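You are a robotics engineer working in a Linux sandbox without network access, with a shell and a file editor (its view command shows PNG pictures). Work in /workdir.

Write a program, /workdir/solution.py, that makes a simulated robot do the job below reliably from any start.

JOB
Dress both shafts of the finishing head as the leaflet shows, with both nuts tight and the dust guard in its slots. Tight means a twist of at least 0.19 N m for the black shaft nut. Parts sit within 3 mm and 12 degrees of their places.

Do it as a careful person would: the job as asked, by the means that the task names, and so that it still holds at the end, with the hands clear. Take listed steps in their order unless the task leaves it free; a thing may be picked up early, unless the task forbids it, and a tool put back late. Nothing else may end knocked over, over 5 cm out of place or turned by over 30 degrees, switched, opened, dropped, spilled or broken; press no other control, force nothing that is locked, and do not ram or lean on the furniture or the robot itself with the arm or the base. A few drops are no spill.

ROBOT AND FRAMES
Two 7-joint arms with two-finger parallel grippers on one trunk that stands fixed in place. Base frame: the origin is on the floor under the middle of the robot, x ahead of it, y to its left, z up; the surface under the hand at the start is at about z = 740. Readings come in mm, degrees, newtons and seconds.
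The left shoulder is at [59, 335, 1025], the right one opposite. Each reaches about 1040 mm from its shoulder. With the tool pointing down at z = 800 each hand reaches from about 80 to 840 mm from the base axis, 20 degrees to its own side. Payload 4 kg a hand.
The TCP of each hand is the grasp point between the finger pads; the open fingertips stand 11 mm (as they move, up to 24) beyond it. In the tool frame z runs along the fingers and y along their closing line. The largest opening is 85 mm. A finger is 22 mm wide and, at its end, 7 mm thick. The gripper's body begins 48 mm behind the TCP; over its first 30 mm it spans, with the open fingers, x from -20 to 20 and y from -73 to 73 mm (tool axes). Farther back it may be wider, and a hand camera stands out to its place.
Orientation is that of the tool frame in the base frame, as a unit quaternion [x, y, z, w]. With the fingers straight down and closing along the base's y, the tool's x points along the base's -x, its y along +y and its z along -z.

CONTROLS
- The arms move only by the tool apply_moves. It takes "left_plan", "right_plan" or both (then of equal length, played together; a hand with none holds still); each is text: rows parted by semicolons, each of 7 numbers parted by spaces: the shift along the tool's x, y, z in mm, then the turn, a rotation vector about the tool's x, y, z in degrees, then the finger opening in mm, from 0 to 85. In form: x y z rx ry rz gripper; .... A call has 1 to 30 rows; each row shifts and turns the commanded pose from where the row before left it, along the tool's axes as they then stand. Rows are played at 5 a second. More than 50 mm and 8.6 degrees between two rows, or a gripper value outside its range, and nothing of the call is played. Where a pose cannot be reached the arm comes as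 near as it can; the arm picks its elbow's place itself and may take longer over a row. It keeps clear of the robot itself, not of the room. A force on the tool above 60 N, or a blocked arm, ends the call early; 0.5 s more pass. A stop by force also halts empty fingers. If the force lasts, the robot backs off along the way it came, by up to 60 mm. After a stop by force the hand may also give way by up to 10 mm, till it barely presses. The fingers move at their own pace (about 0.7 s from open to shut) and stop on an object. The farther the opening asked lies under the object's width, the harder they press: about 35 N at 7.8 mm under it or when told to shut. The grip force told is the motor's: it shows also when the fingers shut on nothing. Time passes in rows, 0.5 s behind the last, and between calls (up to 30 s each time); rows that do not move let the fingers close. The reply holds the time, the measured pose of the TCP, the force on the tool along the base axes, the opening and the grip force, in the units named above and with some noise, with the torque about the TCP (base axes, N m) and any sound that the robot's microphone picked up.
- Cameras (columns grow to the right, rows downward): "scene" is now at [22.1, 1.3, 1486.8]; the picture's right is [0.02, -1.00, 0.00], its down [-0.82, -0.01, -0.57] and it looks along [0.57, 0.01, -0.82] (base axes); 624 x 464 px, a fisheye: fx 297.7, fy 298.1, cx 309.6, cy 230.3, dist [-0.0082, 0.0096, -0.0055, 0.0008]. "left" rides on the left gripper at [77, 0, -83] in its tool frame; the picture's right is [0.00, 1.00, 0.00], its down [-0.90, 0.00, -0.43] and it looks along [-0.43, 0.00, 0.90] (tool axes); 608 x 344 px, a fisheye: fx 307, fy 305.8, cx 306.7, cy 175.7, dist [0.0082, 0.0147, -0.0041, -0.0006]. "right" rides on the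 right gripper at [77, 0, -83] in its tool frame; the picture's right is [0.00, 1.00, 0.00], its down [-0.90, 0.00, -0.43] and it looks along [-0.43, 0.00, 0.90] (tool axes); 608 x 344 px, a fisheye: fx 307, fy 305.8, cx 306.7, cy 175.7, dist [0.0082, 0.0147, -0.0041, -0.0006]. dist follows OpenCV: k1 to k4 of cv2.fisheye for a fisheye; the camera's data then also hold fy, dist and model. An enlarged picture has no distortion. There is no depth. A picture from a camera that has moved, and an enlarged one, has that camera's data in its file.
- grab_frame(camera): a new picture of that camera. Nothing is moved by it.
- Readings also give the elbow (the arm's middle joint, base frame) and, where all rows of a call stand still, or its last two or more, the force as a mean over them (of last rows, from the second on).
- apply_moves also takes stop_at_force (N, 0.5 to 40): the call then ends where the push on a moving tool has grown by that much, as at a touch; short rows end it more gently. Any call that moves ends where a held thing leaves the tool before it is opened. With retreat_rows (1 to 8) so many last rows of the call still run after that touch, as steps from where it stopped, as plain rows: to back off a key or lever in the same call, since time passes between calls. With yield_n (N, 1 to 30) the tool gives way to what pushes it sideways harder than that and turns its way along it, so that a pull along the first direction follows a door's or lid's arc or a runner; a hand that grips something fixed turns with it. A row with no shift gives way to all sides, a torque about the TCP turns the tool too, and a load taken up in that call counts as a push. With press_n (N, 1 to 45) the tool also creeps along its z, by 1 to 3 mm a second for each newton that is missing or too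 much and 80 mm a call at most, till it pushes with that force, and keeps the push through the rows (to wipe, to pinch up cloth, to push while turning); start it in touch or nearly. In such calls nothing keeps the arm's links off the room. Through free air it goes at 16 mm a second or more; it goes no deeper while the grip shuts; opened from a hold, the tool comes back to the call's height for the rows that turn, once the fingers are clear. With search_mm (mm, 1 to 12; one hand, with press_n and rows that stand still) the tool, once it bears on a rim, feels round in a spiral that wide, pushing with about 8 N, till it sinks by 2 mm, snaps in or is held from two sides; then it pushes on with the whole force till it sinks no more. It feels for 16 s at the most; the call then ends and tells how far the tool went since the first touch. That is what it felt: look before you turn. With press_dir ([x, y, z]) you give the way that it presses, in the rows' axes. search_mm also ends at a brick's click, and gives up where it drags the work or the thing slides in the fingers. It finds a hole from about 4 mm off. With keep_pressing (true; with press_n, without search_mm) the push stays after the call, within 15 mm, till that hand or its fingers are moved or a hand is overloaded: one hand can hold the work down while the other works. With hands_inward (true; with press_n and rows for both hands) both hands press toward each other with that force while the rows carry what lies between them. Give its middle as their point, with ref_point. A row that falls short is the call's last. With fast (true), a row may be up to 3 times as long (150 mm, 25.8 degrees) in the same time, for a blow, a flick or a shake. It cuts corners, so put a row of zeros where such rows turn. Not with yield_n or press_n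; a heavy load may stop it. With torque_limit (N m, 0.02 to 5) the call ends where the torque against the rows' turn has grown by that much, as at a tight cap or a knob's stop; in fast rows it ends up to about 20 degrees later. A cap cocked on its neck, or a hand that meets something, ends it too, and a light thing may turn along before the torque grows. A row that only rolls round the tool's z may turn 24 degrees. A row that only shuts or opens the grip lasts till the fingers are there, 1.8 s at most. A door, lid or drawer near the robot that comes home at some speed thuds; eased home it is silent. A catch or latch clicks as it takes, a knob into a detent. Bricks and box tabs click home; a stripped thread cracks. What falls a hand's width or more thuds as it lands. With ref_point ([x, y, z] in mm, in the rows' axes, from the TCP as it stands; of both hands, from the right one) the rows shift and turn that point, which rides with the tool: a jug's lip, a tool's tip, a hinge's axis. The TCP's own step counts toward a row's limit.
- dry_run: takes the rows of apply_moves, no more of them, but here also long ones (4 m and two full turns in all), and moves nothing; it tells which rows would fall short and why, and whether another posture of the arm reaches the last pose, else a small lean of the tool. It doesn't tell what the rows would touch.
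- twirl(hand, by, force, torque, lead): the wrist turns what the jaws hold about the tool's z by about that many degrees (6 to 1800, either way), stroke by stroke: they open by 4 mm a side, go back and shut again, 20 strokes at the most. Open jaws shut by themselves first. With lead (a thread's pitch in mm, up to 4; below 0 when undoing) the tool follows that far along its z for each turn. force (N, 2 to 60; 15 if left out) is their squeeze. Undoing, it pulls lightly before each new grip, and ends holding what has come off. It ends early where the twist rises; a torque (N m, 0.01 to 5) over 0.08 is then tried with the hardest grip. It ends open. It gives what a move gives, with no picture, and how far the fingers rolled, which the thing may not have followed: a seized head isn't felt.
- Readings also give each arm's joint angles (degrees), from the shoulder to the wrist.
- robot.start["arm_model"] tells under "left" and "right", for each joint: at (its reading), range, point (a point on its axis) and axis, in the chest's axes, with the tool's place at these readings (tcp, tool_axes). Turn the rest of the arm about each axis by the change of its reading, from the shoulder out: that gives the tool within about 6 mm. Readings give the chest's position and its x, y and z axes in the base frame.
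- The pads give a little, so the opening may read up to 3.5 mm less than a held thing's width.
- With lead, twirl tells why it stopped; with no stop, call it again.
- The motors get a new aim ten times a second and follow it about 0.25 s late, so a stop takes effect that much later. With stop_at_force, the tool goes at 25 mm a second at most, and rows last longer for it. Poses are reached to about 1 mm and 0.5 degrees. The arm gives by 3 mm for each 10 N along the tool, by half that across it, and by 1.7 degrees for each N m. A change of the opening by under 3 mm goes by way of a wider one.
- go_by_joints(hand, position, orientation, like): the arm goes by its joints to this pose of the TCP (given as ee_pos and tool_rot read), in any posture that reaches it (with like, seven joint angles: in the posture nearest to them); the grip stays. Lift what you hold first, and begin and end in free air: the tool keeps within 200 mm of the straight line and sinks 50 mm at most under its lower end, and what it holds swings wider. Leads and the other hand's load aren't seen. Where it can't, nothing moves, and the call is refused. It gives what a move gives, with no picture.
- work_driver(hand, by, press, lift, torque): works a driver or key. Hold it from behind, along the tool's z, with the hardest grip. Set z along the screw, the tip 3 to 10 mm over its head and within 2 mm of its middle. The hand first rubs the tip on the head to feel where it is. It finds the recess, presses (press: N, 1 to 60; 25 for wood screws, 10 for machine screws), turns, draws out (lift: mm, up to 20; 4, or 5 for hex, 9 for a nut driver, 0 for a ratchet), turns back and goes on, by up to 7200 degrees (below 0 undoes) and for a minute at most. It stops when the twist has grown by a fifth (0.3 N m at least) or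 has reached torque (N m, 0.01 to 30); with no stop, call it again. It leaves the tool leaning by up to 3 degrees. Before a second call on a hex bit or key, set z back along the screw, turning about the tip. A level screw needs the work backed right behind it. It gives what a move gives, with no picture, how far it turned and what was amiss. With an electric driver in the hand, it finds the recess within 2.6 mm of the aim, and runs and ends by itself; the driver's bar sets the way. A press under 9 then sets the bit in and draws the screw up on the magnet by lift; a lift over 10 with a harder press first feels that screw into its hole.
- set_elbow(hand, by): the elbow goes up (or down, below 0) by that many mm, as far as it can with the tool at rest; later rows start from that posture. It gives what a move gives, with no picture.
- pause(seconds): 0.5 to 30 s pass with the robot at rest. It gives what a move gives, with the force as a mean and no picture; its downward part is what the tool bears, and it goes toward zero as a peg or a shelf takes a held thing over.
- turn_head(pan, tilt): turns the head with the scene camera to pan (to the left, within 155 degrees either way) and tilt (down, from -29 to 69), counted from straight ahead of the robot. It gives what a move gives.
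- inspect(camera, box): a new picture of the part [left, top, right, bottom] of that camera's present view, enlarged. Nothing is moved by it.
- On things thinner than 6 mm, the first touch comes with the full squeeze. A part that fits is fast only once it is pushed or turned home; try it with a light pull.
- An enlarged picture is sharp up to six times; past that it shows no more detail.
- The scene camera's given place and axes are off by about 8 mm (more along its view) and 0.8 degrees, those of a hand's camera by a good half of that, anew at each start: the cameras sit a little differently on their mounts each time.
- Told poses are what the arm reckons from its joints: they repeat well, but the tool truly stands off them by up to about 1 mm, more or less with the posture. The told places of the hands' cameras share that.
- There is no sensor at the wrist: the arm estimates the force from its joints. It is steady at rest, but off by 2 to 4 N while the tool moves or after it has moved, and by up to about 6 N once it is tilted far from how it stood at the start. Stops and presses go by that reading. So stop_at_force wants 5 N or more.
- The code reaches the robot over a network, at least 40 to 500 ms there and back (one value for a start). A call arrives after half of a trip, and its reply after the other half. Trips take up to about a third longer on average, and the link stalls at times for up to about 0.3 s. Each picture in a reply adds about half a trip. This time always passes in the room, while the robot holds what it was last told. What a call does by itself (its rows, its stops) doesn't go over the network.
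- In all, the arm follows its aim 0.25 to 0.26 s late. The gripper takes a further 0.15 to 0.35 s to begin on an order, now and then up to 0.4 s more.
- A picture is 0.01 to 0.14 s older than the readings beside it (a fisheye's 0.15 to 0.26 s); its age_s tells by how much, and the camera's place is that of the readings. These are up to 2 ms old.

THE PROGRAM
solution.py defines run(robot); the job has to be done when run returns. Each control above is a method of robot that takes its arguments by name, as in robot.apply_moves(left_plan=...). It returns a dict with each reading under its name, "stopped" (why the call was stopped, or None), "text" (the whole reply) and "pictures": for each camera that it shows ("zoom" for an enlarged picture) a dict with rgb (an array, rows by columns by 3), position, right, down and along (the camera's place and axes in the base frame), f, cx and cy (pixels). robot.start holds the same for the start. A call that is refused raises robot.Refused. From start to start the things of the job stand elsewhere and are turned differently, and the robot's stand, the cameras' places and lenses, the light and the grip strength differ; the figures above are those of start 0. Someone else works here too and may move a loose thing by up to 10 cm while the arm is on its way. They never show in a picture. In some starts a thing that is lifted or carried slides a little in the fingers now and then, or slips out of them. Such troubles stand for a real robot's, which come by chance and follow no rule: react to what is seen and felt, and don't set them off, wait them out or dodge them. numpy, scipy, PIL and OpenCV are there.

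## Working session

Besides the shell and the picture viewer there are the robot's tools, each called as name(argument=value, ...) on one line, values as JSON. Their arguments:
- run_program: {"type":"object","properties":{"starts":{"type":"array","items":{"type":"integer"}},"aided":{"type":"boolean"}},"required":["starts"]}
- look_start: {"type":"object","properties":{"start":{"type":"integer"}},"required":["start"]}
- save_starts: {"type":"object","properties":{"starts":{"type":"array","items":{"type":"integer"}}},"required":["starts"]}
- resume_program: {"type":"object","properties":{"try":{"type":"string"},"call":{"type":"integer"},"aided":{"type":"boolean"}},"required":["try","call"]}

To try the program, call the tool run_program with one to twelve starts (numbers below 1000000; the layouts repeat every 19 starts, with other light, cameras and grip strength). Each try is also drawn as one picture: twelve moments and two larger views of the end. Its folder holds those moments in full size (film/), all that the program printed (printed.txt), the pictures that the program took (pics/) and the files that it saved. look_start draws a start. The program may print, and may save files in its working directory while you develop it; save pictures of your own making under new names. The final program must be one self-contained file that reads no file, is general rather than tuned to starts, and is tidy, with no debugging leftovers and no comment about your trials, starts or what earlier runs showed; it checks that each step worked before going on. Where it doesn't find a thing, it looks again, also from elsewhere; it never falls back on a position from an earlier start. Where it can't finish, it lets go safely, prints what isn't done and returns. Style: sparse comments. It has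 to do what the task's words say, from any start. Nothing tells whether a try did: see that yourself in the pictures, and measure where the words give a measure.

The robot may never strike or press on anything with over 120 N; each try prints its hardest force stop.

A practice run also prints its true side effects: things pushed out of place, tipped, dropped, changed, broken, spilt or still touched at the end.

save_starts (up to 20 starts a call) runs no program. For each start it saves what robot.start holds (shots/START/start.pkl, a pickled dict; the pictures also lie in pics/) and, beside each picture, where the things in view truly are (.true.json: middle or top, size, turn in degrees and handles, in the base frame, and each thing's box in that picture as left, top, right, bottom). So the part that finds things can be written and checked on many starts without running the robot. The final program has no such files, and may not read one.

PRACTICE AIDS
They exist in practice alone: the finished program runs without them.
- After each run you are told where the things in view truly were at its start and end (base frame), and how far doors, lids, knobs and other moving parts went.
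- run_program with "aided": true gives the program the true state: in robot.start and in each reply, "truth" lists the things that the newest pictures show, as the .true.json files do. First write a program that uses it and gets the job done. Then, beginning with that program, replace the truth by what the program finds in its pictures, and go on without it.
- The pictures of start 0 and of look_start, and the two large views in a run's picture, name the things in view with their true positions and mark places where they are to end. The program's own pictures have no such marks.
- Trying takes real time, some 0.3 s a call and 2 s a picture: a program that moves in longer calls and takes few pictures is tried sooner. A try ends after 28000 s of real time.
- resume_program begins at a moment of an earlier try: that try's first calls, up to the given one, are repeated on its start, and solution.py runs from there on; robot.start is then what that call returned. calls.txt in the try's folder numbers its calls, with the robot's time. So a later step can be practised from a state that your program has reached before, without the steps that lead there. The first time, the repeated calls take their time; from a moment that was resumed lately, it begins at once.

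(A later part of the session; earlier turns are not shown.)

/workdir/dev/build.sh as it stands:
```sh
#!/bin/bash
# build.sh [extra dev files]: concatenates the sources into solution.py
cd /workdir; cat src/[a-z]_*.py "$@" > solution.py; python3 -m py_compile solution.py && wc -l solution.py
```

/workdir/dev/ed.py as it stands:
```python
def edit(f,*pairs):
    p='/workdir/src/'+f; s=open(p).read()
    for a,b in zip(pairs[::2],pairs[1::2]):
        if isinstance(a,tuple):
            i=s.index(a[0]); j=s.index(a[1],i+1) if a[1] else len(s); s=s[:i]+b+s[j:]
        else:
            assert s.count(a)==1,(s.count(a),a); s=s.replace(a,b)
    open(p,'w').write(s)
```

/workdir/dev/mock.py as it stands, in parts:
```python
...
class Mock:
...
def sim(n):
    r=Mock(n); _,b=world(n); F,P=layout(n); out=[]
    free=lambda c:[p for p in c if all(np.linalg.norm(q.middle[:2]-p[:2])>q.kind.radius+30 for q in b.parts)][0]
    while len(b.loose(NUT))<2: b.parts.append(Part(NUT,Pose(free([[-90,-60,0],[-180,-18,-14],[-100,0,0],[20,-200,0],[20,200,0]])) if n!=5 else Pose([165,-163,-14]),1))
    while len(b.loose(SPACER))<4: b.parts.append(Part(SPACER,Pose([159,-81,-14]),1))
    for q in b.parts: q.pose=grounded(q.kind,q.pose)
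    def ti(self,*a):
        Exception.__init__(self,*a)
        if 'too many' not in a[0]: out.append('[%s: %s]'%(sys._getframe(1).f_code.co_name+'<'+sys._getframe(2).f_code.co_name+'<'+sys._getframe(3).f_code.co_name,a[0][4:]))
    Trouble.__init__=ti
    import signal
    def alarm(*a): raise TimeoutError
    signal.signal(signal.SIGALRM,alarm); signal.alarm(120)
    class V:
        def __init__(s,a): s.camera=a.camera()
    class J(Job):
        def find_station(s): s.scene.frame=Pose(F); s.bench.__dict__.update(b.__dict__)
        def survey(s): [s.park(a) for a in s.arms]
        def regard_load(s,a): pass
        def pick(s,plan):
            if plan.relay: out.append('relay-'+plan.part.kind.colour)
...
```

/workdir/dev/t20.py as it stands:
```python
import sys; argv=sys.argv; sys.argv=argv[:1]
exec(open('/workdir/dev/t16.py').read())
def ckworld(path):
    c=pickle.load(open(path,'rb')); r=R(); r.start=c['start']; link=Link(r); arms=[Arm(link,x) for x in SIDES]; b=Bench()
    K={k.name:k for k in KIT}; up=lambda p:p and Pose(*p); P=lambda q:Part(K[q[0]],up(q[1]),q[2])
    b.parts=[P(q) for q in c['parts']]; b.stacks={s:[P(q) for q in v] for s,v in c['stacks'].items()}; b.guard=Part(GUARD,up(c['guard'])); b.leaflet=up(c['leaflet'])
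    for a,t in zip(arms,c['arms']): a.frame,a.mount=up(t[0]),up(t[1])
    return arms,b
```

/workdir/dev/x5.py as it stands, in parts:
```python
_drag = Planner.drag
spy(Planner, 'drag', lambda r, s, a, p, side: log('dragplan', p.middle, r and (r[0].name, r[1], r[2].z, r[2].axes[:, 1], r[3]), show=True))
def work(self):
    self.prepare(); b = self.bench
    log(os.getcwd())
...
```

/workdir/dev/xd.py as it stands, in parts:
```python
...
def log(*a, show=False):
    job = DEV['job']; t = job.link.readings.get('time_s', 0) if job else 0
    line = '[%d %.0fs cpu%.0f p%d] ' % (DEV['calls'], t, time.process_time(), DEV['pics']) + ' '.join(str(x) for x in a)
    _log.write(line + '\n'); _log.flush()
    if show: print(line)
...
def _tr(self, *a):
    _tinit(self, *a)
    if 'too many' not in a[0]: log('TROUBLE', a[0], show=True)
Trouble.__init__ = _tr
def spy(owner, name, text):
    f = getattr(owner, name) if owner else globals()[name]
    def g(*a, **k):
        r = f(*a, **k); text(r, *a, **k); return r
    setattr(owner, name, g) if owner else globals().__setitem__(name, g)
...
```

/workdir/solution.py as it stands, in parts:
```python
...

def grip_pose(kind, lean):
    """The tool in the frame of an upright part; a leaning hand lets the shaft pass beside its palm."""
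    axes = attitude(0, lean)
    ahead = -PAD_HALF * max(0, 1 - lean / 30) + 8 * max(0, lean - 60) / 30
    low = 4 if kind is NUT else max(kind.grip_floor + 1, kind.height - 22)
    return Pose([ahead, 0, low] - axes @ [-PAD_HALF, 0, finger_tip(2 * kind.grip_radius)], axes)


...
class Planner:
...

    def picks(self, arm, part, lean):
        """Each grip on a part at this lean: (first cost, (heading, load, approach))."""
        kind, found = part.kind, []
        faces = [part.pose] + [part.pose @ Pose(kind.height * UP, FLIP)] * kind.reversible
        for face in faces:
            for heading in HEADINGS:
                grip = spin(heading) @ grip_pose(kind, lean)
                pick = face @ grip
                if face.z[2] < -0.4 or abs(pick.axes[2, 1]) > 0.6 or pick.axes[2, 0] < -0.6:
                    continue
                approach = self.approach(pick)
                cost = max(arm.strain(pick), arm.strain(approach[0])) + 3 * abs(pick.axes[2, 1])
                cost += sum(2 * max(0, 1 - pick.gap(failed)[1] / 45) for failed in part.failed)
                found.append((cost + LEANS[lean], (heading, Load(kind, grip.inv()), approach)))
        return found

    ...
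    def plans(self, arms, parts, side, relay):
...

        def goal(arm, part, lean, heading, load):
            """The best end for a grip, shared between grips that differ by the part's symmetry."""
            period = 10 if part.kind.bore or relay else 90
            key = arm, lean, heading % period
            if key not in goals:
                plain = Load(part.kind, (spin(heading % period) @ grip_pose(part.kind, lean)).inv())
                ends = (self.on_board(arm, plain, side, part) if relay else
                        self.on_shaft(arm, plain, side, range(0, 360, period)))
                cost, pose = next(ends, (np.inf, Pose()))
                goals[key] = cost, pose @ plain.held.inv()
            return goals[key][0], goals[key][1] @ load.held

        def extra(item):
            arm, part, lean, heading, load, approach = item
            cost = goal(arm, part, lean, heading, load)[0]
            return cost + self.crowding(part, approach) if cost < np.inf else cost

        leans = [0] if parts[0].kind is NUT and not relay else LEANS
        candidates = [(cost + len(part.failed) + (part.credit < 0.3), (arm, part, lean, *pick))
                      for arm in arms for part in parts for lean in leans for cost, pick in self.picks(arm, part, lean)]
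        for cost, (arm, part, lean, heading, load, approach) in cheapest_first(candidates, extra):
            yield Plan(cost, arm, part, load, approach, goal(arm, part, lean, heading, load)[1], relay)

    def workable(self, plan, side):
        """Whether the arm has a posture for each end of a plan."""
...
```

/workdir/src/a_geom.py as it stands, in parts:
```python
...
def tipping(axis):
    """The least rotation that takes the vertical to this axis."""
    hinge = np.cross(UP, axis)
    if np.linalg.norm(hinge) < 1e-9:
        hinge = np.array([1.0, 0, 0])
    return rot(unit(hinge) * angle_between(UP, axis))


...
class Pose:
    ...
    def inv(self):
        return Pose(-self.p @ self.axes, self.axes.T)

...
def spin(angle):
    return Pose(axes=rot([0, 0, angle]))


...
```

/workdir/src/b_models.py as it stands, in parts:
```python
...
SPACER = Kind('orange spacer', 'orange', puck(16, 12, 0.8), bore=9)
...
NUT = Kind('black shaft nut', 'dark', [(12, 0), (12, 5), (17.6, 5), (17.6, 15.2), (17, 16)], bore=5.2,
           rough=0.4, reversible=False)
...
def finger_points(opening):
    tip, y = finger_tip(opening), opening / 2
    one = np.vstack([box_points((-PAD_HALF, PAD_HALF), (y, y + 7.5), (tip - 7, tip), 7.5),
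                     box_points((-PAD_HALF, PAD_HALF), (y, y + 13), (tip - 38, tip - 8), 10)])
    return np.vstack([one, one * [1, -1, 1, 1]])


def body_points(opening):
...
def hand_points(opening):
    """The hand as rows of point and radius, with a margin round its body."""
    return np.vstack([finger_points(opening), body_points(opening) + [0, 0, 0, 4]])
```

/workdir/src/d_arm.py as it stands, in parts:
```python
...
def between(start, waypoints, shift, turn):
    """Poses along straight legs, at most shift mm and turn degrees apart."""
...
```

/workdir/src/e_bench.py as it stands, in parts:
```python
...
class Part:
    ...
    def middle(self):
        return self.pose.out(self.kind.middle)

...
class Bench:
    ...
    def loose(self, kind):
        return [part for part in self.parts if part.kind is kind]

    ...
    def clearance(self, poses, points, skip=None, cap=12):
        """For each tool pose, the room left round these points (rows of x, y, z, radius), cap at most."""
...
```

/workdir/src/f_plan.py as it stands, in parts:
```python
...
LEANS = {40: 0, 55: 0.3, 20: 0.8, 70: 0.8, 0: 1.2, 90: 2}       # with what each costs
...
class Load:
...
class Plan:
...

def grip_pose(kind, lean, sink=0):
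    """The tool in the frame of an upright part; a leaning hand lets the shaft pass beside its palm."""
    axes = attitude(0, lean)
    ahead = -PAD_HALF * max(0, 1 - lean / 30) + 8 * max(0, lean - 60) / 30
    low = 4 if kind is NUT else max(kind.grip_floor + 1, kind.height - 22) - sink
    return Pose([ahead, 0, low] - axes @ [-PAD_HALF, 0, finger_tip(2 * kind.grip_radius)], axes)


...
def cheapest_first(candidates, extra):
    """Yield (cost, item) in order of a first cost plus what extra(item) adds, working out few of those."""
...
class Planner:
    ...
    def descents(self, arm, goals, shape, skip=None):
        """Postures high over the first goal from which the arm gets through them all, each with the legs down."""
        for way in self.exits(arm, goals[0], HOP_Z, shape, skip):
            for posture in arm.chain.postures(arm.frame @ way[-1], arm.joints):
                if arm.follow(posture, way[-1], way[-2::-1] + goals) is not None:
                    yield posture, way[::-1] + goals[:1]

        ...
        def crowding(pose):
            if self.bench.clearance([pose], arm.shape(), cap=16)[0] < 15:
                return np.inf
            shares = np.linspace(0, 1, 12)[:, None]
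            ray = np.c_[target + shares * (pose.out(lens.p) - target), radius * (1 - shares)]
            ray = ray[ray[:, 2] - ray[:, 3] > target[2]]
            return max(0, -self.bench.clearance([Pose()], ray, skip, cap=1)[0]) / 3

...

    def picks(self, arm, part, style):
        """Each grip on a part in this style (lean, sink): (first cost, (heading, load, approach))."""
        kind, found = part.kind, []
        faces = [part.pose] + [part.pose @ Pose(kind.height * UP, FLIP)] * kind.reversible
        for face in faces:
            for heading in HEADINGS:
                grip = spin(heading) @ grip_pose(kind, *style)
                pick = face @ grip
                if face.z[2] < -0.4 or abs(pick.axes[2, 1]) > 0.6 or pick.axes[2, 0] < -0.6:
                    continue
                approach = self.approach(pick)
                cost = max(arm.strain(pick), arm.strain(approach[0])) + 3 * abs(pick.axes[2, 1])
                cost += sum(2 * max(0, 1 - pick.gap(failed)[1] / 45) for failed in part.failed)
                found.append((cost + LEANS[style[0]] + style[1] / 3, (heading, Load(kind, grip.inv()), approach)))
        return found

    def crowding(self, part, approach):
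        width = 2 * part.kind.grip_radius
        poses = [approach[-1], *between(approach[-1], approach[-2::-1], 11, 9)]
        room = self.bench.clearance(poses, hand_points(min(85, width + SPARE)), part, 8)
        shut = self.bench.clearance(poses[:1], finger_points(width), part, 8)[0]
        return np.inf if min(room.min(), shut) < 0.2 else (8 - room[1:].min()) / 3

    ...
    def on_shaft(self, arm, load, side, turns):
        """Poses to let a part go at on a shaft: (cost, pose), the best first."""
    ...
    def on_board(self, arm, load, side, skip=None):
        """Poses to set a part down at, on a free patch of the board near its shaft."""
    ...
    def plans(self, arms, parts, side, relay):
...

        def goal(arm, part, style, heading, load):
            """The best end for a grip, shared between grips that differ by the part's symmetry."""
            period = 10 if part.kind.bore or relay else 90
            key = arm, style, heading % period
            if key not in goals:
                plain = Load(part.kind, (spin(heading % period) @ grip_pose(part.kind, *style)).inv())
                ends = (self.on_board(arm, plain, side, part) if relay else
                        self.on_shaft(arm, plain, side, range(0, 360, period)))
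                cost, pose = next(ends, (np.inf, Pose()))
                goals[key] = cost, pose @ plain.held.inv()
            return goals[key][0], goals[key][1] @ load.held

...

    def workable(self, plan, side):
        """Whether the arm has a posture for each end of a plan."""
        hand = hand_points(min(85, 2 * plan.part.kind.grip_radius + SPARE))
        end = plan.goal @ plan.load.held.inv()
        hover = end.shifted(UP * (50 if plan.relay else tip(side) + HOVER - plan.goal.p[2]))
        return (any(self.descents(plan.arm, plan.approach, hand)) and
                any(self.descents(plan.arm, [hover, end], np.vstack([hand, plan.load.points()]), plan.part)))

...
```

```bash
cd /workdir; cat > /tmp/t.py <<'E'
exec(open('/workdir/dev/t20.py').read())
np.set_printoptions(precision=1,suppress=True,linewidth=200)
arms,b=ckworld('/workdir/runs/021_start0/ck0067.pkl'); pl=Planner(b); arm=arms[1]
part=max(b.loose(SPACER),key=lambda p:p.middle[0]); print([(q.kind.colour,q.middle) for q in b.parts if np.linalg.norm(q.middle-part.middle)<200])
part.pose=Pose([154,-318,2],tipping(np.array([1,-.09,0])/1.004))@Pose(-SPACER.middle)
for lean in LEANS:
  for sink in (0,5):
    for cost,(h,load,app) in pl.picks(arm,part,(lean,sink)):
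        if abs(app[-1].axes[2,1])<0.1:
            poses=[app[-1],*between(app[-1],app[-2::-1],11,9)]
            print(lean,sink,h,round(cost,1),app[-1].z,b.clearance(poses,finger_points(42),part,8).min().round(1),b.clearance(poses,body_points(42)+[0,0,0,4],part,8).min().round(1), bool(any(pl.descents(arm,app,hand_points(42)))), next(pl.on_shaft(arm,load,'right',range(0,360,10)),[None])[0])
E
time python3 /tmp/t.py
```

```text
[('orange', array([  82.2, -190.2,    6. ])), ('dark', array([ -34.6, -236.3,    8. ])), ('orange', array([  76.2, -265.2,    6. ])), ('orange', array([ -21.8, -332.4,    6. ])), ('orange', array([ 138.6, -311. ,   16. ]))]
40 0 170 inf [-0.8  0.1  0.6] -12.0 -61.8 False 0.9155438453197017
40 0 180 inf [-0.8  0.   0.6] -12.1 -61.8 False 0.9155438453197017
40 0 180 inf [ 0.8 -0.1  0.6] -12.1 -61.8 False 0.9155438453197017
40 0 190 inf [ 0.8 -0.   0.6] -12.0 -61.8 False 0.9155438453197017
40 5 170 inf [-0.8  0.1  0.6] -12.0 -61.8 False 1.3655438453197017
40 5 180 inf [-0.8  0.   0.6] -12.1 -61.8 False 1.3655438453197017
40 5 180 inf [ 0.8 -0.1  0.6] -12.1 -61.8 False 1.3655438453197017
40 5 190 inf [ 0.8 -0.   0.6] -12.0 -61.8 False 1.3655438453197017
55 0 0 inf [-0.6  0.1 -0.8] 1.8 8.0 False 0.18160747312233266
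55 0 170 inf [-0.6  0.1  0.8] -18.8 -45.9 False 0.18160747312233266
55 0 180 inf [-0.6 -0.   0.8] -19.0 -45.9 False 0.18160747312233283
55 0 350 inf [-0.6 -0.  -0.8] 2.0 8.0 False 0.18160747312233266
55 0 0 3.7 [ 0.6  0.  -0.8] -6.5 8.0 True 0.18160747312233266
55 0 10 3.7 [ 0.6 -0.1 -0.8] -3.9 8.0 True 0.18160747312233266
55 0 180 inf [ 0.6 -0.1  0.8] -19.0 -45.9 False 0.18160747312233283
55 0 190 inf [0.6 0.  0.8] -18.8 -45.9 False 0.18160747312233266
55 5 0 inf [-0.6  0.1 -0.8] 0.8 8.0 False 0.18160747312233266
55 5 170 inf [-0.6  0.1  0.8] -18.8 -45.9 False 0.18160747312233266
55 5 180 inf [-0.6 -0.   0.8] -19.0 -45.9 False 0.18160747312233283
55 5 350 inf [-0.6 -0.  -0.8] 2.0 8.0 False 0.18160747312233266
55 5 0 5.4 [ 0.6  0.  -0.8] -3.7 8.0 True 0.18160747312233266
55 5 10 5.4 [ 0.6 -0.1 -0.8] -2.1 8.0 True 0.18160747312233266
55 5 180 inf [ 0.6 -0.1  0.8] -19.0 -45.9 False 0.18160747312233283
55 5 190 inf [0.6 0.  0.8] -18.8 -45.9 False 0.18160747312233266
20 0 170 inf [-0.9  0.1  0.3] -3.9 -72.9 False None
20 0 180 inf [-0.9  0.1  0.3] -4.0 -72.9 False None
20 0 180 inf [ 0.9 -0.1  0.3] -7.7 -72.9 False None
20 0 190 inf [ 0.9 -0.1  0.3] -7.6 -72.9 False None
20 5 170 inf [-0.9  0.1  0.3] -3.9 -72.9 False None
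20 5 180 inf [-0.9  0.1  0.3] -4.0 -72.9 False None
20 5 180 inf [ 0.9 -0.1  0.3] -7.7 -72.9 False None
20 5 190 inf [ 0.9 -0.1  0.3] -7.6 -72.9 False None
70 0 0 inf [-0.3  0.1 -0.9] 4.4 8.0 False 0.4076824592745887
70 0 170 inf [-0.3  0.1  0.9] -19.8 -43.1 False 0.4076824592745883
70 0 180 inf [-0.3 -0.1  0.9] -19.9 -43.3 False 0.4076824592745883
70 0 350 inf [-0.3 -0.  -0.9] 4.5 8.0 False 0.4076824592745887
70 0 0 4.2 [ 0.3  0.1 -0.9] -5.9 8.0 False 0.4076824592745887
70 0 10 4.2 [ 0.3 -0.1 -0.9] -5.3 8.0 False 0.4076824592745887
70 0 180 inf [ 0.3 -0.1  0.9] -19.9 -43.3 False 0.4076824592745883
70 0 190 inf [0.3 0.  0.9] -19.8 -43.1 False 0.4076824592745889
70 5 0 inf [-0.3  0.1 -0.9] 0.4 8.0 False 0.4076824592745887
70 5 170 inf [-0.3  0.1  0.9] -19.8 -43.1 False 0.4076824592745883
70 5 180 inf [-0.3 -0.1  0.9] -19.9 -43.3 False 0.4076824592745883
70 5 350 inf [-0.3 -0.  -0.9] 2.4 8.0 False 0.4076824592745887
70 5 0 5.9 [ 0.3  0.1 -0.9] -3.1 8.0 False 0.4076824592745887
70 5 10 5.9 [ 0.3 -0.1 -0.9] -1.1 8.0 False 0.4076824592745887
70 5 180 inf [ 0.3 -0.1  0.9] -19.9 -43.3 False 0.4076824592745883
70 5 190 inf [0.3 0.  0.9] -19.8 -43.1 False 0.4076824592745889
0 0 170 inf [-1.   0.1  0. ] 2.2 -43.0 False None
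0 0 180 inf [-1.   0.1  0. ] 2.0 -43.0 False None
0 0 180 1.5 [ 1.  -0.1 -0. ] -7.1 -52.0 True None
0 0 190 1.5 [ 1.  -0.1 -0. ] -7.2 -52.0 True None
0 5 170 inf [-1.   0.1  0. ] 1.1 -43.0 False None
0 5 180 inf [-1.   0.1  0. ] 1.2 -43.0 False None
0 5 180 3.1 [ 1.  -0.1 -0. ] -7.1 -52.0 True None
0 5 190 3.1 [ 1.  -0.1 -0. ] -7.2 -52.0 True None
90 0 0 inf [ 0.   0.1 -1. ] 4.5 8.0 False 1.6548910742600578
90 0 170 inf [0.  0.1 1. ] -17.9 -42.0 False 1.6548910742600578
90 0 180 inf [-0.  -0.1  1. ] -18.1 -41.9 False 1.6548910742600578
90 0 350 inf [-0.  -0.1 -1. ] 4.9 8.0 True 1.6548910742600578
90 0 0 6.9 [ 0.   0.1 -1. ] -6.9 8.0 False 1.6548910742600578
90 0 10 6.9 [-0.  -0.1 -1. ] -3.0 8.0 False 1.6548910742600587
90 0 180 inf [-0.  -0.1  1. ] -18.1 -41.9 False 1.6548910742600578
90 0 190 inf [0.  0.1 1. ] -17.9 -42.0 False 1.6548910742600578
90 5 0 5.6 [ 0.   0.1 -1. ] -0.0 8.0 True 1.6548910742600578
90 5 170 inf [0.  0.1 1. ] -17.9 -42.0 False 1.6548910742600578
90 5 180 inf [-0.  -0.1  1. ] -18.1 -41.9 False 1.6548910742600578
90 5 350 5.6 [-0.  -0.1 -1. ] -0.1 8.0 True 1.6548910742600578
90 5 0 8.7 [ 0.   0.1 -1. ] -1.9 8.0 False 1.6548910742600578
90 5 10 8.7 [-0.  -0.1 -1. ] -2.0 8.0 False 1.6548910742600587
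90 5 180 inf [-0.  -0.1  1. ] -18.1 -41.9 False 1.6548910742600578
90 5 190 inf [0.  0.1 1. ] -17.9 -42.0 False 1.6548910742600578
real	0m4.782s
user	0m4.899s
sys	0m0.048s
```

```bash
cd /workdir; cat > /tmp/e.py <<'E'
exec(open('/workdir/dev/ed.py').read())
edit('f_plan.py', 'def grip_pose(kind, lean, sink=0):', 'def grip_pose(kind, lean):',
'kind.height - 22) - sink\n', 'kind.height - 22)\n',
'''    def picks(self, arm, part, style):
        """Each grip on a part in this style (lean, sink): (first cost, (heading, load, approach))."""''',
'''    def picks(self, arm, part, lean):
        """Each grip on a part at this lean: (first cost, (heading, load, approach))."""''',
'grip = spin(heading) @ grip_pose(kind, *style)', 'grip = spin(heading) @ grip_pose(kind, lean)',
'(cost + LEANS[style[0]] + style[1] / 3, (heading', '(cost + LEANS[lean], (heading',
('        def goal(arm, part, style, heading, load):', '    def workable'), '''        def goal(arm, part, lean, heading, load):
            """The best end for a grip, shared between grips that differ by the part's symmetry."""
            period = 10 if part.kind.bore or relay else 90
            key = arm, lean, heading % period
            if key not in goals:
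                plain = Load(part.kind, (spin(heading % period) @ grip_pose(part.kind, lean)).inv())
                ends = (self.on_board(arm, plain, side, part) if relay else
                        self.on_shaft(arm, plain, side, range(0, 360, period)))
                cost, pose = next(ends, (np.inf, Pose()))
                goals[key] = cost, pose @ plain.held.inv()
            return goals[key][0], goals[key][1] @ load.held

        def extra(item):
            arm, part, lean, heading, load, approach = item
            cost = goal(arm, part, lean, heading, load)[0]
            return cost + self.crowding(part, approach) if cost < np.inf else cost

        leans = [0] if parts[0].kind is NUT and not relay else LEANS
        candidates = [(cost + len(part.failed) + (part.credit < 0.3), (arm, part, lean, *pick))
                      for arm in arms for part in parts for lean in leans for cost, pick in self.picks(arm, part, lean)]
        for cost, (arm, part, lean, heading, load, approach) in cheapest_first(candidates, extra):
            yield Plan(cost, arm, part, load, approach, goal(arm, part, lean, heading, load)[1], relay)

''')
E
python3 /tmp/e.py
python3 - <<'E'
s=open('/workdir/dev/mock.py').read()
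s=s.replace("[20,-200,0],[20,200,0]]","[20,-200,0],[20,200,0],[-90,-130,0],[-100,40,0],[-20,240,0]]").replace("Pose([159,-81,-14])","Pose([163,-80,-14])").replace("signal.alarm(120)","signal.alarm(240)")
open('/workdir/dev/mock.py','w').write(s)
s=open('/workdir/dev/xd.py').read()
s=s.replace("if 'too many' not in a[0]: log('TROUBLE', a[0], show=True)","log('TROUBLE', a[0], show='refused' not in a[0])")
s+='''
spy(Planner, 'drag', lambda r, s, a, p, side: log('dragplan', p.middle, r and (r[0].name, r[1], r[2].z, r[2].axes[:, 1], r[3]), show=True))
'''
open('/workdir/dev/xd.py','w').write(s)
E
timeout 500 python3 dev/mock.py 3 17 | cut -c1-400; bash dev/build.sh dev/xd.py dev/xs.py; cat dev/xs.py
```

```text
3 cpu 23 sim 960 short 5 hops 11 relay-dark guard right lean 0 y 0
17 cpu 34 sim 902 short 6 hops 5 drag relay-dark guard right lean 30 y 34
2041 solution.py
```

run_program(starts=[0,3,36,30], aided=true)

```text
start 0: the program ran to its end; ended at 1440 s after 621 calls; force stops 0; side effects: none; picture: runs/024_start0/film.png
truly, at the start (base frame, mm): steel flange middle [439.0, -102.0, 753.0], turned 57.0 degrees; red scouring drum middle [713.0, 184.0, 770.0], turned -106.0 degrees; orange spacer middle [697.0, -270.0, 760.0], turned -62.0 degrees; blue scouring drum middle [466.0, 289.0, 768.0], turned 10.0 degrees; orange spacer middle [593.0, -412.0, 760.0], turned 53.0 degrees; brass edge burnisher middle [602.0, 230.0, 763.0], turned -55.0 degrees; steel flange middle [437.0, 126.0, 752.0], turned 154.0 degrees; steel flange middle [596.0, 105.0, 758.0], turned -107.0 degrees; black bristle wheel middle [484.0, -451.0, 768.0], turned -146.0 degrees; orange spacer middle [691.0, -345.0, 760.0], turned 61.0 degrees; white cloth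 mop middle [814.0, -195.0, 755.0], turned 96.0 degrees; orange spacer middle [769.0, -398.0, 755.0], turned -95.0 degrees; green felt wheel middle [486.0, -288.0, 768.0], turned 73.0 degrees; steel flange middle [709.0, 102.0, 758.0], turned 31.0 degrees; yellow dust guard middle [722.0, -80.0, 806.0], turned -90.0 degrees; black shaft nut middle [522.0, 76.0, 762.0], turned -93.0 degrees
truly, at the end (base frame, mm): steel flange middle [615.0, -148.0, 921.0], turned 65.0 degrees; red scouring drum middle [615.0, -11.0, 819.0], turned -91.0 degrees; orange spacer middle [615.0, -147.0, 841.0], turned -53.0 degrees; blue scouring drum middle [615.0, -11.0, 863.0], turned -90.0 degrees; orange spacer middle [615.0, -11.0, 885.0], turned 82.0 degrees; brass edge burnisher middle [615.0, -12.0, 900.0], turned -89.0 degrees; steel flange middle [615.0, -12.0, 913.0], turned 58.0 degrees; steel flange middle [616.0, -147.0, 798.0], turned -121.0 degrees; black bristle wheel middle [615.0, -147.0, 819.0], turned 0.0 degrees; orange spacer middle [615.0, -11.0, 841.0], turned 103.0 degrees; white cloth mop middle [615.0, -147.0, 862.0], turned 89.0 degrees; orange spacer middle [614.0, -148.0, 883.0], turned -119.0 degrees; green felt wheel middle [615.0, -148.0, 902.0], turned 90.0 degrees; steel flange middle [615.0, -11.0, 798.0], turned 0.0 degrees; yellow dust guard middle [675.0, -79.0, 816.0], turned -90.0 degrees; black shaft nut middle [615.0, -148.0, 935.0], turned -113.0 degrees
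[470 849s cpu55 p75] TROUBLE the steel flange slipped out of the fingers
The finishing head is dressed.
[621 1439s cpu72 p96] end

start 3: the program ran to its end; ended at 1368 s after 639 calls; force stops 0; side effects: none; picture: runs/024_start3/film.png
truly, at the start (base frame, mm): steel flange middle [339.0, 34.0, 753.0], turned 121.0 degrees; red scouring drum middle [527.0, 301.0, 770.0], turned 55.0 degrees; orange spacer middle [417.0, 151.0, 760.0], turned 71.0 degrees; blue scouring drum middle [336.0, 296.0, 764.0], turned -49.0 degrees; orange spacer middle [512.0, -295.0, 760.0], turned 21.0 degrees; brass edge burnisher middle [509.0, 206.0, 763.0], turned -97.0 degrees; steel flange middle [339.0, 111.0, 753.0], turned -156.0 degrees; steel flange middle [503.0, 138.0, 758.0], turned -178.0 degrees; black bristle wheel middle [606.0, -326.0, 770.0], turned 1.0 degrees; orange spacer middle [460.0, -384.0, 760.0], turned 109.0 degrees; white cloth mop middle [350.0, -379.0, 768.0], turned -10.0 degrees; orange spacer middle [517.0, -418.0, 746.0], turned 110.0 degrees; green felt wheel middle [419.0, -249.0, 768.0], turned 136.0 degrees; steel flange middle [427.0, 256.0, 758.0], turned -121.0 degrees; yellow dust guard middle [622.0, -30.0, 806.0], turned -90.0 degrees; black shaft nut middle [332.0, 209.0, 748.0], turned 49.0 degrees
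truly, at the end (base frame, mm): steel flange middle [515.0, 38.0, 913.0], turned 43.0 degrees; red scouring drum middle [515.0, 39.0, 819.0], turned 0.0 degrees; orange spacer middle [515.0, 38.0, 841.0], turned 33.0 degrees; blue scouring drum middle [514.0, 39.0, 863.0], turned -90.0 degrees; orange spacer middle [515.0, -98.0, 841.0], turned 31.0 degrees; brass edge burnisher middle [515.0, 39.0, 900.0], turned -91.0 degrees; steel flange middle [515.0, -98.0, 921.0], turned 124.0 degrees; steel flange middle [515.0, -97.0, 798.0], turned -150.0 degrees; black bristle wheel middle [515.0, -98.0, 819.0], turned 91.0 degrees; orange spacer middle [515.0, -98.0, 883.0], turned 137.0 degrees; white cloth mop middle [515.0, -98.0, 862.0], turned 0.0 degrees; orange spacer middle [515.0, 38.0, 885.0], turned -130.0 degrees; green felt wheel middle [515.0, -97.0, 902.0], turned -180.0 degrees; steel flange middle [515.0, 38.0, 798.0], turned -162.0 degrees; yellow dust guard middle [574.0, -29.0, 816.0], turned -90.0 degrees; black shaft nut middle [515.0, 38.0, 927.0], turned 21.0 degrees
The finishing head is dressed.
[639 1368s cpu87 p96] end

start 36: the program ran to its end; ended at 1609 s after 676 calls; force stops 0; side effects: none; picture: runs/024_start36/film.png
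truly, at the start (base frame, mm): steel flange middle [569.0, 223.0, 758.0], turned -74.0 degrees; red scouring drum middle [768.0, 308.0, 770.0], turned 37.0 degrees; orange spacer middle [617.0, -190.0, 760.0], turned 96.0 degrees; blue scouring drum middle [523.0, -57.0, 770.0], turned -146.0 degrees; orange spacer middle [661.0, -428.0, 746.0], turned 8.0 degrees; brass edge burnisher middle [550.0, 82.0, 763.0], turned 82.0 degrees; steel flange middle [476.0, 66.0, 744.0], turned -1.0 degrees; steel flange middle [489.0, 232.0, 753.0], turned -73.0 degrees; black bristle wheel middle [686.0, -279.0, 770.0], turned -173.0 degrees; white cloth mop middle [521.0, -344.0, 769.0], turned 68.0 degrees; orange spacer middle [567.0, 19.0, 760.0], turned 98.0 degrees; green felt wheel middle [527.0, -210.0, 768.0], turned -130.0 degrees; steel flange middle [745.0, 168.0, 758.0], turned -33.0 degrees; yellow dust guard middle [772.0, -30.0, 806.0], turned -90.0 degrees; black shaft nut middle [552.0, 152.0, 762.0], turned 97.0 degrees; black shaft nut middle [803.0, -209.0, 762.0], turned 47.0 degrees
truly, at the end (base frame, mm): steel flange middle [665.0, -98.0, 798.0], turned -123.0 degrees; red scouring drum middle [665.0, 38.0, 819.0], turned 1.0 degrees; orange spacer middle [665.0, -98.0, 841.0], turned 96.0 degrees; blue scouring drum middle [665.0, 38.0, 863.0], turned 179.0 degrees; orange spacer middle [665.0, 38.0, 885.0], turned 16.0 degrees; brass edge burnisher middle [665.0, 38.0, 900.0], turned 90.0 degrees; steel flange middle [664.0, 38.0, 913.0], turned -13.0 degrees; steel flange middle [665.0, -98.0, 921.0], turned 176.0 degrees; black bristle wheel middle [664.0, -98.0, 819.0], turned -180.0 degrees; orange spacer middle [665.0, -99.0, 883.0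], turned -14.0 degrees; white cloth mop middle [665.0, -98.0, 862.0], turned 91.0 degrees; orange spacer middle [665.0, 37.0, 841.0], turned 102.0 degrees; green felt wheel middle [665.0, -98.0, 902.0], turned -90.0 degrees; steel flange middle [664.0, 38.0, 798.0], turned -50.0 degrees; yellow dust guard middle [724.0, -30.0, 816.0], turned -90.0 degrees; black shaft nut middle [665.0, 38.0, 927.0], turned 90.0 degrees
[361 682s cpu67 p64] dragplan [163.  -79.6  -8. ] ('right', np.float64(0.0), array([ 0.2,  0.6, -0.7]), array([ 0.2, -0.8, -0.6]), array([ 20. , -34.6,   0. ]))
The finishing head is dressed.
[676 1609s cpu103 p103] end

start 30: the program ran to its end; ended at 1502 s after 683 calls; force stops 0; side effects: none; picture: runs/024_start30/film.png
truly, at the start (base frame, mm): steel flange middle [498.0, 52.0, 758.0], turned 3.0 degrees; red scouring drum middle [728.0, 225.0, 770.0], turned 0.0 degrees; orange spacer middle [501.0, -95.0, 760.0], turned 68.0 degrees; blue scouring drum middle [456.0, 264.0, 770.0], turned -48.0 degrees; orange spacer middle [655.0, -255.0, 760.0], turned -18.0 degrees; brass edge burnisher middle [624.0, 285.0, 761.0], turned -157.0 degrees; steel flange middle [582.0, 186.0, 758.0], turned 90.0 degrees; steel flange middle [426.0, 83.0, 744.0], turned -53.0 degrees; black bristle wheel middle [772.0, -354.0, 767.0], turned 169.0 degrees; orange spacer middle [804.0, -264.0, 746.0], turned -1.0 degrees; white cloth mop middle [560.0, -420.0, 769.0], turned 18.0 degrees; orange spacer middle [763.0, -196.0, 755.0], turned -99.0 degrees; green felt wheel middle [510.0, -260.0, 768.0], turned -55.0 degrees; steel flange middle [673.0, 89.0, 758.0], turned -99.0 degrees; yellow dust guard middle [722.0,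 -80.0, 806.0], turned -90.0 degrees; black shaft nut middle [431.0, -94.0, 748.0], turned 57.0 degrees
truly, at the end (base frame, mm): steel flange middle [616.0, -148.0, 798.0], turned 23.0 degrees; red scouring drum middle [616.0, -12.0, 819.0], turned 0.0 degrees; orange spacer middle [615.0, -147.0, 841.0], turned 68.0 degrees; blue scouring drum middle [615.0, -12.0, 863.0], turned -90.0 degrees; orange spacer middle [615.0, -13.0, 841.0], turned -12.0 degrees; brass edge burnisher middle [615.0, -12.0, 900.0], turned 90.0 degrees; steel flange middle [614.0, -12.0, 913.0], turned 72.0 degrees; steel flange middle [615.0, -149.0, 921.0], turned -53.0 degrees; black bristle wheel middle [615.0, -148.0, 819.0], turned 180.0 degrees; white cloth mop middle [615.0, -148.0, 862.0], turned 0.0 degrees; orange spacer middle [615.0, -12.0, 885.0], turned -125.0 degrees; green felt wheel middle [615.0, -148.0, 902.0], turned 0.0 degrees; steel flange middle [614.0, -12.0, 798.0], turned -108.0 degrees; yellow dust guard middle [674.0, -80.0, 816.0], turned -90.0 degrees; black shaft nut middle [615.0, -148.0, 935.0], turned 81.0 degrees; black shaft nut middle [615.0, -12.0, 927.0], turned -96.0 degrees
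[199 352s cpu26 p39] TROUBLE the orange spacer is not where it was
[328 582s cpu64 p57] dragplan [ 147.6 -115.7    0.6] ('right', np.float64(0.0), array([ 0.3,  0.6, -0.7]), array([ 0.1, -0.8, -0.6]), array([-20. , -34.6,   0. ]))
[353 640s cpu67 p59] TROUBLE the orange spacer slipped out of the fingers
[369 664s cpu68 p61] TROUBLE the orange spacer slipped out of the fingers
[405 723s cpu74 p67] TROUBLE the orange spacer is not where it was
The finishing head is dressed.
[683 1502s cpu106 p108] end
```

```bash
cd /workdir; cat > dev/lg.sh <<'E'
#!/bin/bash
# lg.sh run from to : log lines between two call numbers
awk -v a=$2 -v b=$3 '{n=substr($1,2)+0} n>=a && n<=b && !/dry every/' /workdir/runs/$1/log.txt | sed -E 's/ cpu[0-9]+//; s/apply_moves/mv/; s/ +/ /g; s/\[ /[/g' | cut -c1-${4:-200}
E
chmod +x dev/lg.sh; dev/lg.sh 024_start0 458 492; echo; dev/lg.sh 024_start30 325 425
```

```text
[460 835s p74] mv r [-231.4 -52.7 69.8] F [-1.4 -0.2 -0.7] w 85.2 0.1 j [7 28 -32 131 -120 -17 120] 
[462 836s p75] examined steel flange right [-174.5 -22.1 -5.7] tilt 21.3 yaw 3 0.70
[462 836s p75] plan steel flange right ('right', '', np.float64(1.7), 'lean 0', array([-176.1, -22.1, -1.5]), array([0. , -68. , 164.5]))
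[464 840s p75] mv r [-183. -20.6 80.3] F [-1.1 1.7 1.2] w 58.5 0.0 j [29 29 -16 123 -118 -25 84] 
[466 842s p75] mv r [-183.3 -22.1 45.2] F [-0.7 -0.4 -0.4] w 58.5 0.0 j [34 33 -9 125 -105 -19 70] 
[467 844s p75] mv r {'stop_at_force': 9} [-183.1 -21.7 14.4] F [-1.8 0.5 2.3] w 58.5 0.1 j [38 38 -4 126 -89 -16 53] 
[468 846s p75] mv r [-183. -21.7 14.8] F [-1.6 0.6 3. ] w 47.5 29.9 j [38 38 -4 126 -89 -16 53] 
[469 848s p75] mv r [-182.9 -21.7 45. ] F [-0.1 1.1 1.3] w 38.5 0.1 j [35 33 -8 125 -105 -19 70] 
[470 849s p75] mv r [-183. -21.8 44.7] F [-1. 1.7 1.1] w 38.5 0.0 j [35 33 -8 125 -105 -19 71] stopped in row 1 (right hand): the held thing left the tool; the commanded 
[470 849s p75] TROUBLE the steel flange slipped out of the fingers
[470 849s p75] plan steel flange right ('left', '', np.float64(1.4), 'lean 40', array([-176.1, -22.1, 4.5]), array([0. , -68. , 164.5]))
[472 852s p75] mv r [-183.2 -22.1 320.3] F [-1.3 0.7 -0.5] w 38.5 0.0 j [4 9 -42 98 -156 -62 129] 
[473 862s p75] go_by_joints r [-184.8 -640.8 330. ] F [-1.2 1.2 0.5] w 38.5 0.0 j [-49 14 -2 89 -1 52 2] 
[475 868s p75] mv l [-153.4 -23. 139.3] F [-1.1 0.3 -1.8] w 84.8 0.0 j [34 49 -29 65 23 71 -66] 
[479 876s p76] mv l [-190.5 20.1 72.7] F [-1.9 1. 0.6] w 84.8 0.0 j [8 44 -42 113 58 11 -16] 
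[481 878s p77] examined steel flange left [-174. -20.3 -5.4] tilt 22.0 yaw 3 0.69
[481 878s p77] plan steel flange right ('right', '', np.float64(1.8), 'lean 0', array([-175.7, -20.4, -1.3]), array([0. , -68. , 164.5]))
[483 882s p77] mv l [-190.2 19.4 320.1] F [-2.3 0.7 0.1] w 84.8 0.0 j [-12 35 -81 91 33 54 4] 
[484 886s p77] go_by_joints l [-184.6 800. 331.8] F [-2.7 0.7 -1.8] w 84.8 0.2 j [-48 14 -1 89 -1 53 2] 
[486 891s p77] mv r [-184. -19.2 78.4] F [-0.4 -0.1 0.7] w 58.5 0.1 j [34 29 -10 124 61 23 -95] 
[488 894s p77] mv r [-182.8 -19.8 45.6] F [-1.6 0.8 1. ] w 58.5 0.1 j [40 33 -2 125 71 16 -107] 
[489 896s p77] mv r {'stop_at_force': 9} [-182.7 -20.7 15.2] F [-1.6 2.2 -0.1] w 58.5 0.1 j [48 38 8 126 90 10 -128] 
[490 898s p77] mv r [-182.8 -20.6 15.1] F [-1.9 1.9 0.7] w 46.5 34.2 j [48 38 8 126 90 10 -128] 
[491 900s p77] mv r [-182.2 -19.1 45.9] F [-0.1 1. -0.3] w 46.5 34.8 j [42 33 0 125 69 15 -105] 
[492 901s p77] mv r [-182.7 -20.2 80.6] F [-1.9 0.9 0. ] w 46.5 35.0 j [35 28 -8 124 58 22 -92] 

[326 581s p56] mv r [127. -153.2 55.3] F [-2.9 1.1 -0.4] w 84.7 0.1 j [-23 64 -43 69 17 41 52] 
[328 582s p57] examined orange spacer right [143.6 -115.8 -3.8] tilt 42.2 yaw -0 0.76
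[328 582s p57] plan orange spacer left None
[328 582s p57] dragplan [147.6 -115.7 0.6] ('right', np.float64(0.0), array([0.3, 0.6, -0.7]), array([0.1, -0.8, -0.6]), array([-20. , -34.6, 0. ]))
[329 603s p57] mv r [127.5 -153.3 56. ] F [-0.8 1.7 -2.1] w 0.0 24.1 j [-23 64 -43 69 17 41 52] 
[331 606s p57] mv r [153.4 -125.6 88.3] F [-0.9 2.2 -3.8] w 0.0 24.4 j [-23 64 -40 68 -6 37 13] 
[333 608s p57] mv r [152.8 -125. 39.8] F [0.5 2.7 -3.8] w 0.0 24.5 j [-23 68 -40 68 -6 33 15] 
[334 610s p57] mv r {'stop_at_force': 5} [152.9 -125.4 25.7] F [0.1 2.1 -1. ] w 0.0 23.8 j [-23 70 -40 69 -5 32 16] 
[335 611s p57] mv r [152.1 -125.2 26.1] F [-0.2 2.5 -2. ] w 0.0 19.5 j [-23 69 -40 69 -5 32 16] 
[336 613s p57] mv r {'stop_at_force': 12} [145.8 -140.1 33.7] F [-0.5 1.6 -0.2] w 0.0 19.7 j [-26 69 -41 71 -6 32 18] stopped in row 7 (right hand): the force on the tool changed by as much as 
[337 614s p57] mv r [145.1 -140.2 93.7] F [2. 3.6 -2.4] w 0.0 24.5 j [-26 63 -41 70 -7 36 15] 
[337 614s p57] plan orange spacer left None
[339 619s p57] mv r [61.5 -189.4 108. ] F [1.7 3.5 -1.6] w 84.7 0.0 j [-31 46 -38 110 8 -8 32] 
[343 624s p58] mv r [136.9 -153.9 53.8] F [1.6 2. -1.3] w 84.7 0.1 j [-23 70 -50 59 22 52 61] 
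[345 625s p59] examined orange spacer right [147.5 -115.1 -5.5] tilt 34.3 yaw 0 0.76
[345 625s p59] plan orange spacer left ('right', '', np.float64(1.5), 'lean 40', array([150.9, -115.1, -0.5]), array([-0. , 68. , 126.5]))
[347 631s p59] mv r [157.4 -119.4 84.2] F [-1. 3.2 -1. ] w 42.0 0.2 j [2 67 -26 34 20 75 -7] 
[349 633s p59] mv r [156.7 -119. 48.9] F [-0.1 4.2 -0.3] w 42.0 0.1 j [1 69 -26 37 20 70 -7] 
[350 635s p59] mv r {'stop_at_force': 9} [156.2 -115.4 19.1] F [0.8 1.2 -2.3] w 42.0 0.0 j [2 71 -25 39 20 67 -8] 
[351 636s p59] mv r [156.4 -115.4 19.6] F [1. 1.9 -2.2] w 31.9 26.4 j [2 71 -25 39 20 67 -8] 
[352 638s p59] mv r [157.1 -118.1 49.6] F [0.6 1.8 -1.4] w 31.9 26.6 j [2 69 -25 37 19 70 -7] 
[353 640s p59] mv r [157.4 -118.3 85.1] F [-0.2 1.3 -3.4] w 22.0 0.0 j [2 67 -25 34 18 75 -7] 
[353 640s p59] TROUBLE the orange spacer slipped out of the fingers
[353 640s p59] plan orange spacer left ('right', '', np.float64(2.3), 'lean 55', array([150.9, -115.1, 6. ]), array([0. , 68. , 126.5]))
[355 645s p59] mv r [101.2 -173.8 107.8] F [0. 3.8 -1.8] w 85.1 0.1 j [-40 62 -57 89 24 21 43] 
[359 651s p60] mv r [138.6 -116.4 122. ] F [0.4 2.8 -1.5] w 85.1 0.1 j [11 53 -7 56 14 58 -31] 
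[361 652s p61] examined orange spacer right [151.3 -118.1 -6.6] tilt 29.2 yaw -0 0.76
[361 652s p61] plan orange spacer left ('right', '', np.float64(2.5), 'lean 40', array([154.2, -118.1, -1.4]), array([-0. , 68. , 126.5]))
[363 655s p61] mv r [158.5 -121.2 83.4] F [-0.2 2.2 -1.2] w 42.5 0.0 j [2 61 -17 47 11 62 -5] 
[365 657s p61] mv r [158.5 -121.1 49.1] F [-0.8 2.1 -1.2] w 42.5 0.0 j [2 64 -18 49 14 58 -6] 
[366 660s p61] mv r {'stop_at_force': 9} [158.5 -119.2 19. ] F [1.3 1. -0.8] w 42.5 0.1 j [2 66 -18 50 14 54 -7] 
[367 661s p61] mv r [158.3 -119.2 18.9] F [1.2 1.2 -0.6] w 31.9 26.4 j [2 66 -18 50 14 54 -7] 
[368 663s p61] mv r [158.7 -121.6 49.5] F [-1.1 2.4 -2.1] w 31.9 25.5 j [2 63 -18 49 13 58 -6] 
[369 664s p61] mv r [158.4 -121.1 84.7] F [-1. 1.5 -2.1] w 29.7 1.5 j [2 61 -18 47 13 62 -6] 
[369 664s p61] TROUBLE the orange spacer slipped out of the fingers
[369 664s p61] plan orange spacer left ('right', '', np.float64(2.0), 'lean 55', array([154.2, -118.1, 6. ]), array([0. , 68. , 126.5]))
[371 669s p61] mv r [106. -176.7 107.6] F [0.1 2.1 -0.1] w 85.1 0.0 j [-38 61 -53 88 13 21 53] 
[375 675s p62] mv r [162.2 -118.7 115.1] F [-0.9 1.4 -3. ] w 85.1 0.0 j [7 56 -10 52 11 58 -7] 
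[377 676s p63] examined orange spacer right [177.6 -114.6 -14. ] tilt 0.0 yaw 0 0.78
[377 676s p63] plan orange spacer left ('right', '', np.float64(1.5), 'lean 40', array([177.6, -114.6, -8. ]), array([0. , 68. , 126.5]))
[379 681s p63] mv r [174.5 -120.5 76.9] F [0.2 2.4 -0.8] w 42.5 0.0 j [-22 69 -48 61 10 41 62] 
[381 683s p63] mv r [174.4 -119.8 41.7] F [-0.5 3.3 -0.7] w 42.5 0.0 j [-22 72 -47 61 11 38 63] 
[382 685s p63] mv r {'stop_at_force': 9} [174.4 -120.1 11.5] F [1. 1.9 -1.4] w 42.5 0.1 j [-22 75 -46 61 11 36 64] 
[383 686s p63] mv r [174.5 -120.1 11.9] F [0.6 2.1 -1.2] w 31.9 26.1 j [-22 74 -46 61 11 36 64] 
[384 688s p63] mv r [174.1 -120.3 42.3] F [-1.6 2. -4.6] w 31.9 25.3 j [-22 72 -46 61 11 38 63] 
[385 690s p63] mv r [174.3 -120.8 77.1] F [0.6 2.4 -3.6] w 31.9 26.1 j [-22 69 -47 61 10 41 62] 
[387 694s p63] mv r [-5.6 64.8 229.1] F [0.3 4.5 -2.2] w 31.9 24.8 j [26 26 -5 101 8 14 -6] 
[389 695s p64] held orange spacer 0.88 [-0.1 -0.2 0.7] [0.2 -0.2 0. ]
[390 697s p64] mv r [-5.7 64.5 214.8] F [-0.4 2.6 -0.6] w 31.9 25.7 j [27 27 -4 102 8 12 -7] 
[391 700s p64] mv r {'stop_at_force': 8} [-6.2 65. 152.2] F [1.2 1.4 0.8] w 31.9 25.2 j [29 33 -1 106 8 1 -8] 
[392 702s p64] mv r [-6. 64.5 151.8] F [0.1 1.3 -1. ] w 42.0 0.1 j [30 33 0 106 8 2 -8] 
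[393 704s p64] mv r [-6.3 64.6 228.8] F [-1.2 2.8 -3.7] w 42.0 0.0 j [26 26 -5 100 7 15 -6] 
[395 706s p64] mv r [-75.8 51.2 177.6] F [1.4 4.4 -1.7] w 85.1 0.1 j [86 41 52 129 -18 -26 -27] 
[397 708s p65] seat orange spacer 0.63 [-0.5 -0.2 0.5] 0.3
[397 708s p65] ===== the orange spacer on the right shaft
[397 708s p65] plan orange spacer right None
[399 716s p65] mv r [65.5 -188.8 96. ] F [1.8 4.9 -1.7] w 85.1 0.1 j [-7 48 5 117 49 -52 -16] 
[403 722s p66] mv r [105.5 -166.1 65. ] F [0.7 1.5 -1.4] w 85.1 0.1 j [21 54 34 72 136 -52 -126] 
[405 723s p67] TROUBLE the orange spacer is not where it was
[407 727s p67] mv r [105.5 -166.6 320. ] F [0.1 3.1 0.1] w 85.1 0.0 j [18 44 41 43 143 -88 -142] 
[408 736s p67] go_by_joints r [-185.5 -640. 330.5] F [-0.1 3.6 -0.3] w 85.1 0.1 j [-49 14 -2 89 -1 52 2] 
[412 736s p71] survey brass[9 366 7]0.85 steel[-189 163 -9]0.68 steel[-33 266 5]0.65 green[-105 -180 14]0.83 dark[-184 -14 -6]0.79 dark[-183 -81 -6]0.77 orange[202 -267 -8]0.83
[412 736s p71] plan orange spacer right ('right', '', np.float64(0.1), 'lean 40', array([202.2, -267.2, -8. ]), array([0. , -68. , 124.5]))
[414 747s p71] mv r [129.9 -237.4 93. ] F [1.1 4.1 -0.9] w 85.1 0.1 j [34 51 36 96 29 3 -72] 
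[418 752s p72] mv r [176.1 -267.9 56.2] F [-1.3 0.7 -0.2] w 85.1 0.1 j [-9 62 -22 53 26 54 -17] 
[420 754s p73] examined orange spacer right [202.1 -267.6 -14. ] tilt 0.0 yaw -0 0.73
[420 754s p73] plan orange spacer right ('right', '', np.float64(0.1), 'lean 40', array([202.1, -267.6, -8. ]), array([0. , -68. , 124.5]))
[422 757s p73] mv r [195.6 -267. 77.7] F [1.1 4. -0.8] w 42.5 0.0 j [-8 52 -10 83 40 8 -34] 
[424 759s p73] mv r [195.9 -267.4 41.7] F [-0.9 5. -0.9] w 42.5 0.1 j [-4 55 -4 83 40 2 -36] 
[425 761s p73] mv r {'stop_at_force': 9} [195.8 -267.3 11.8] F [-0.5 4.4 -2.4] w 42.5 0.1 j [-2 58 0 83 38 -2 -37] 
```

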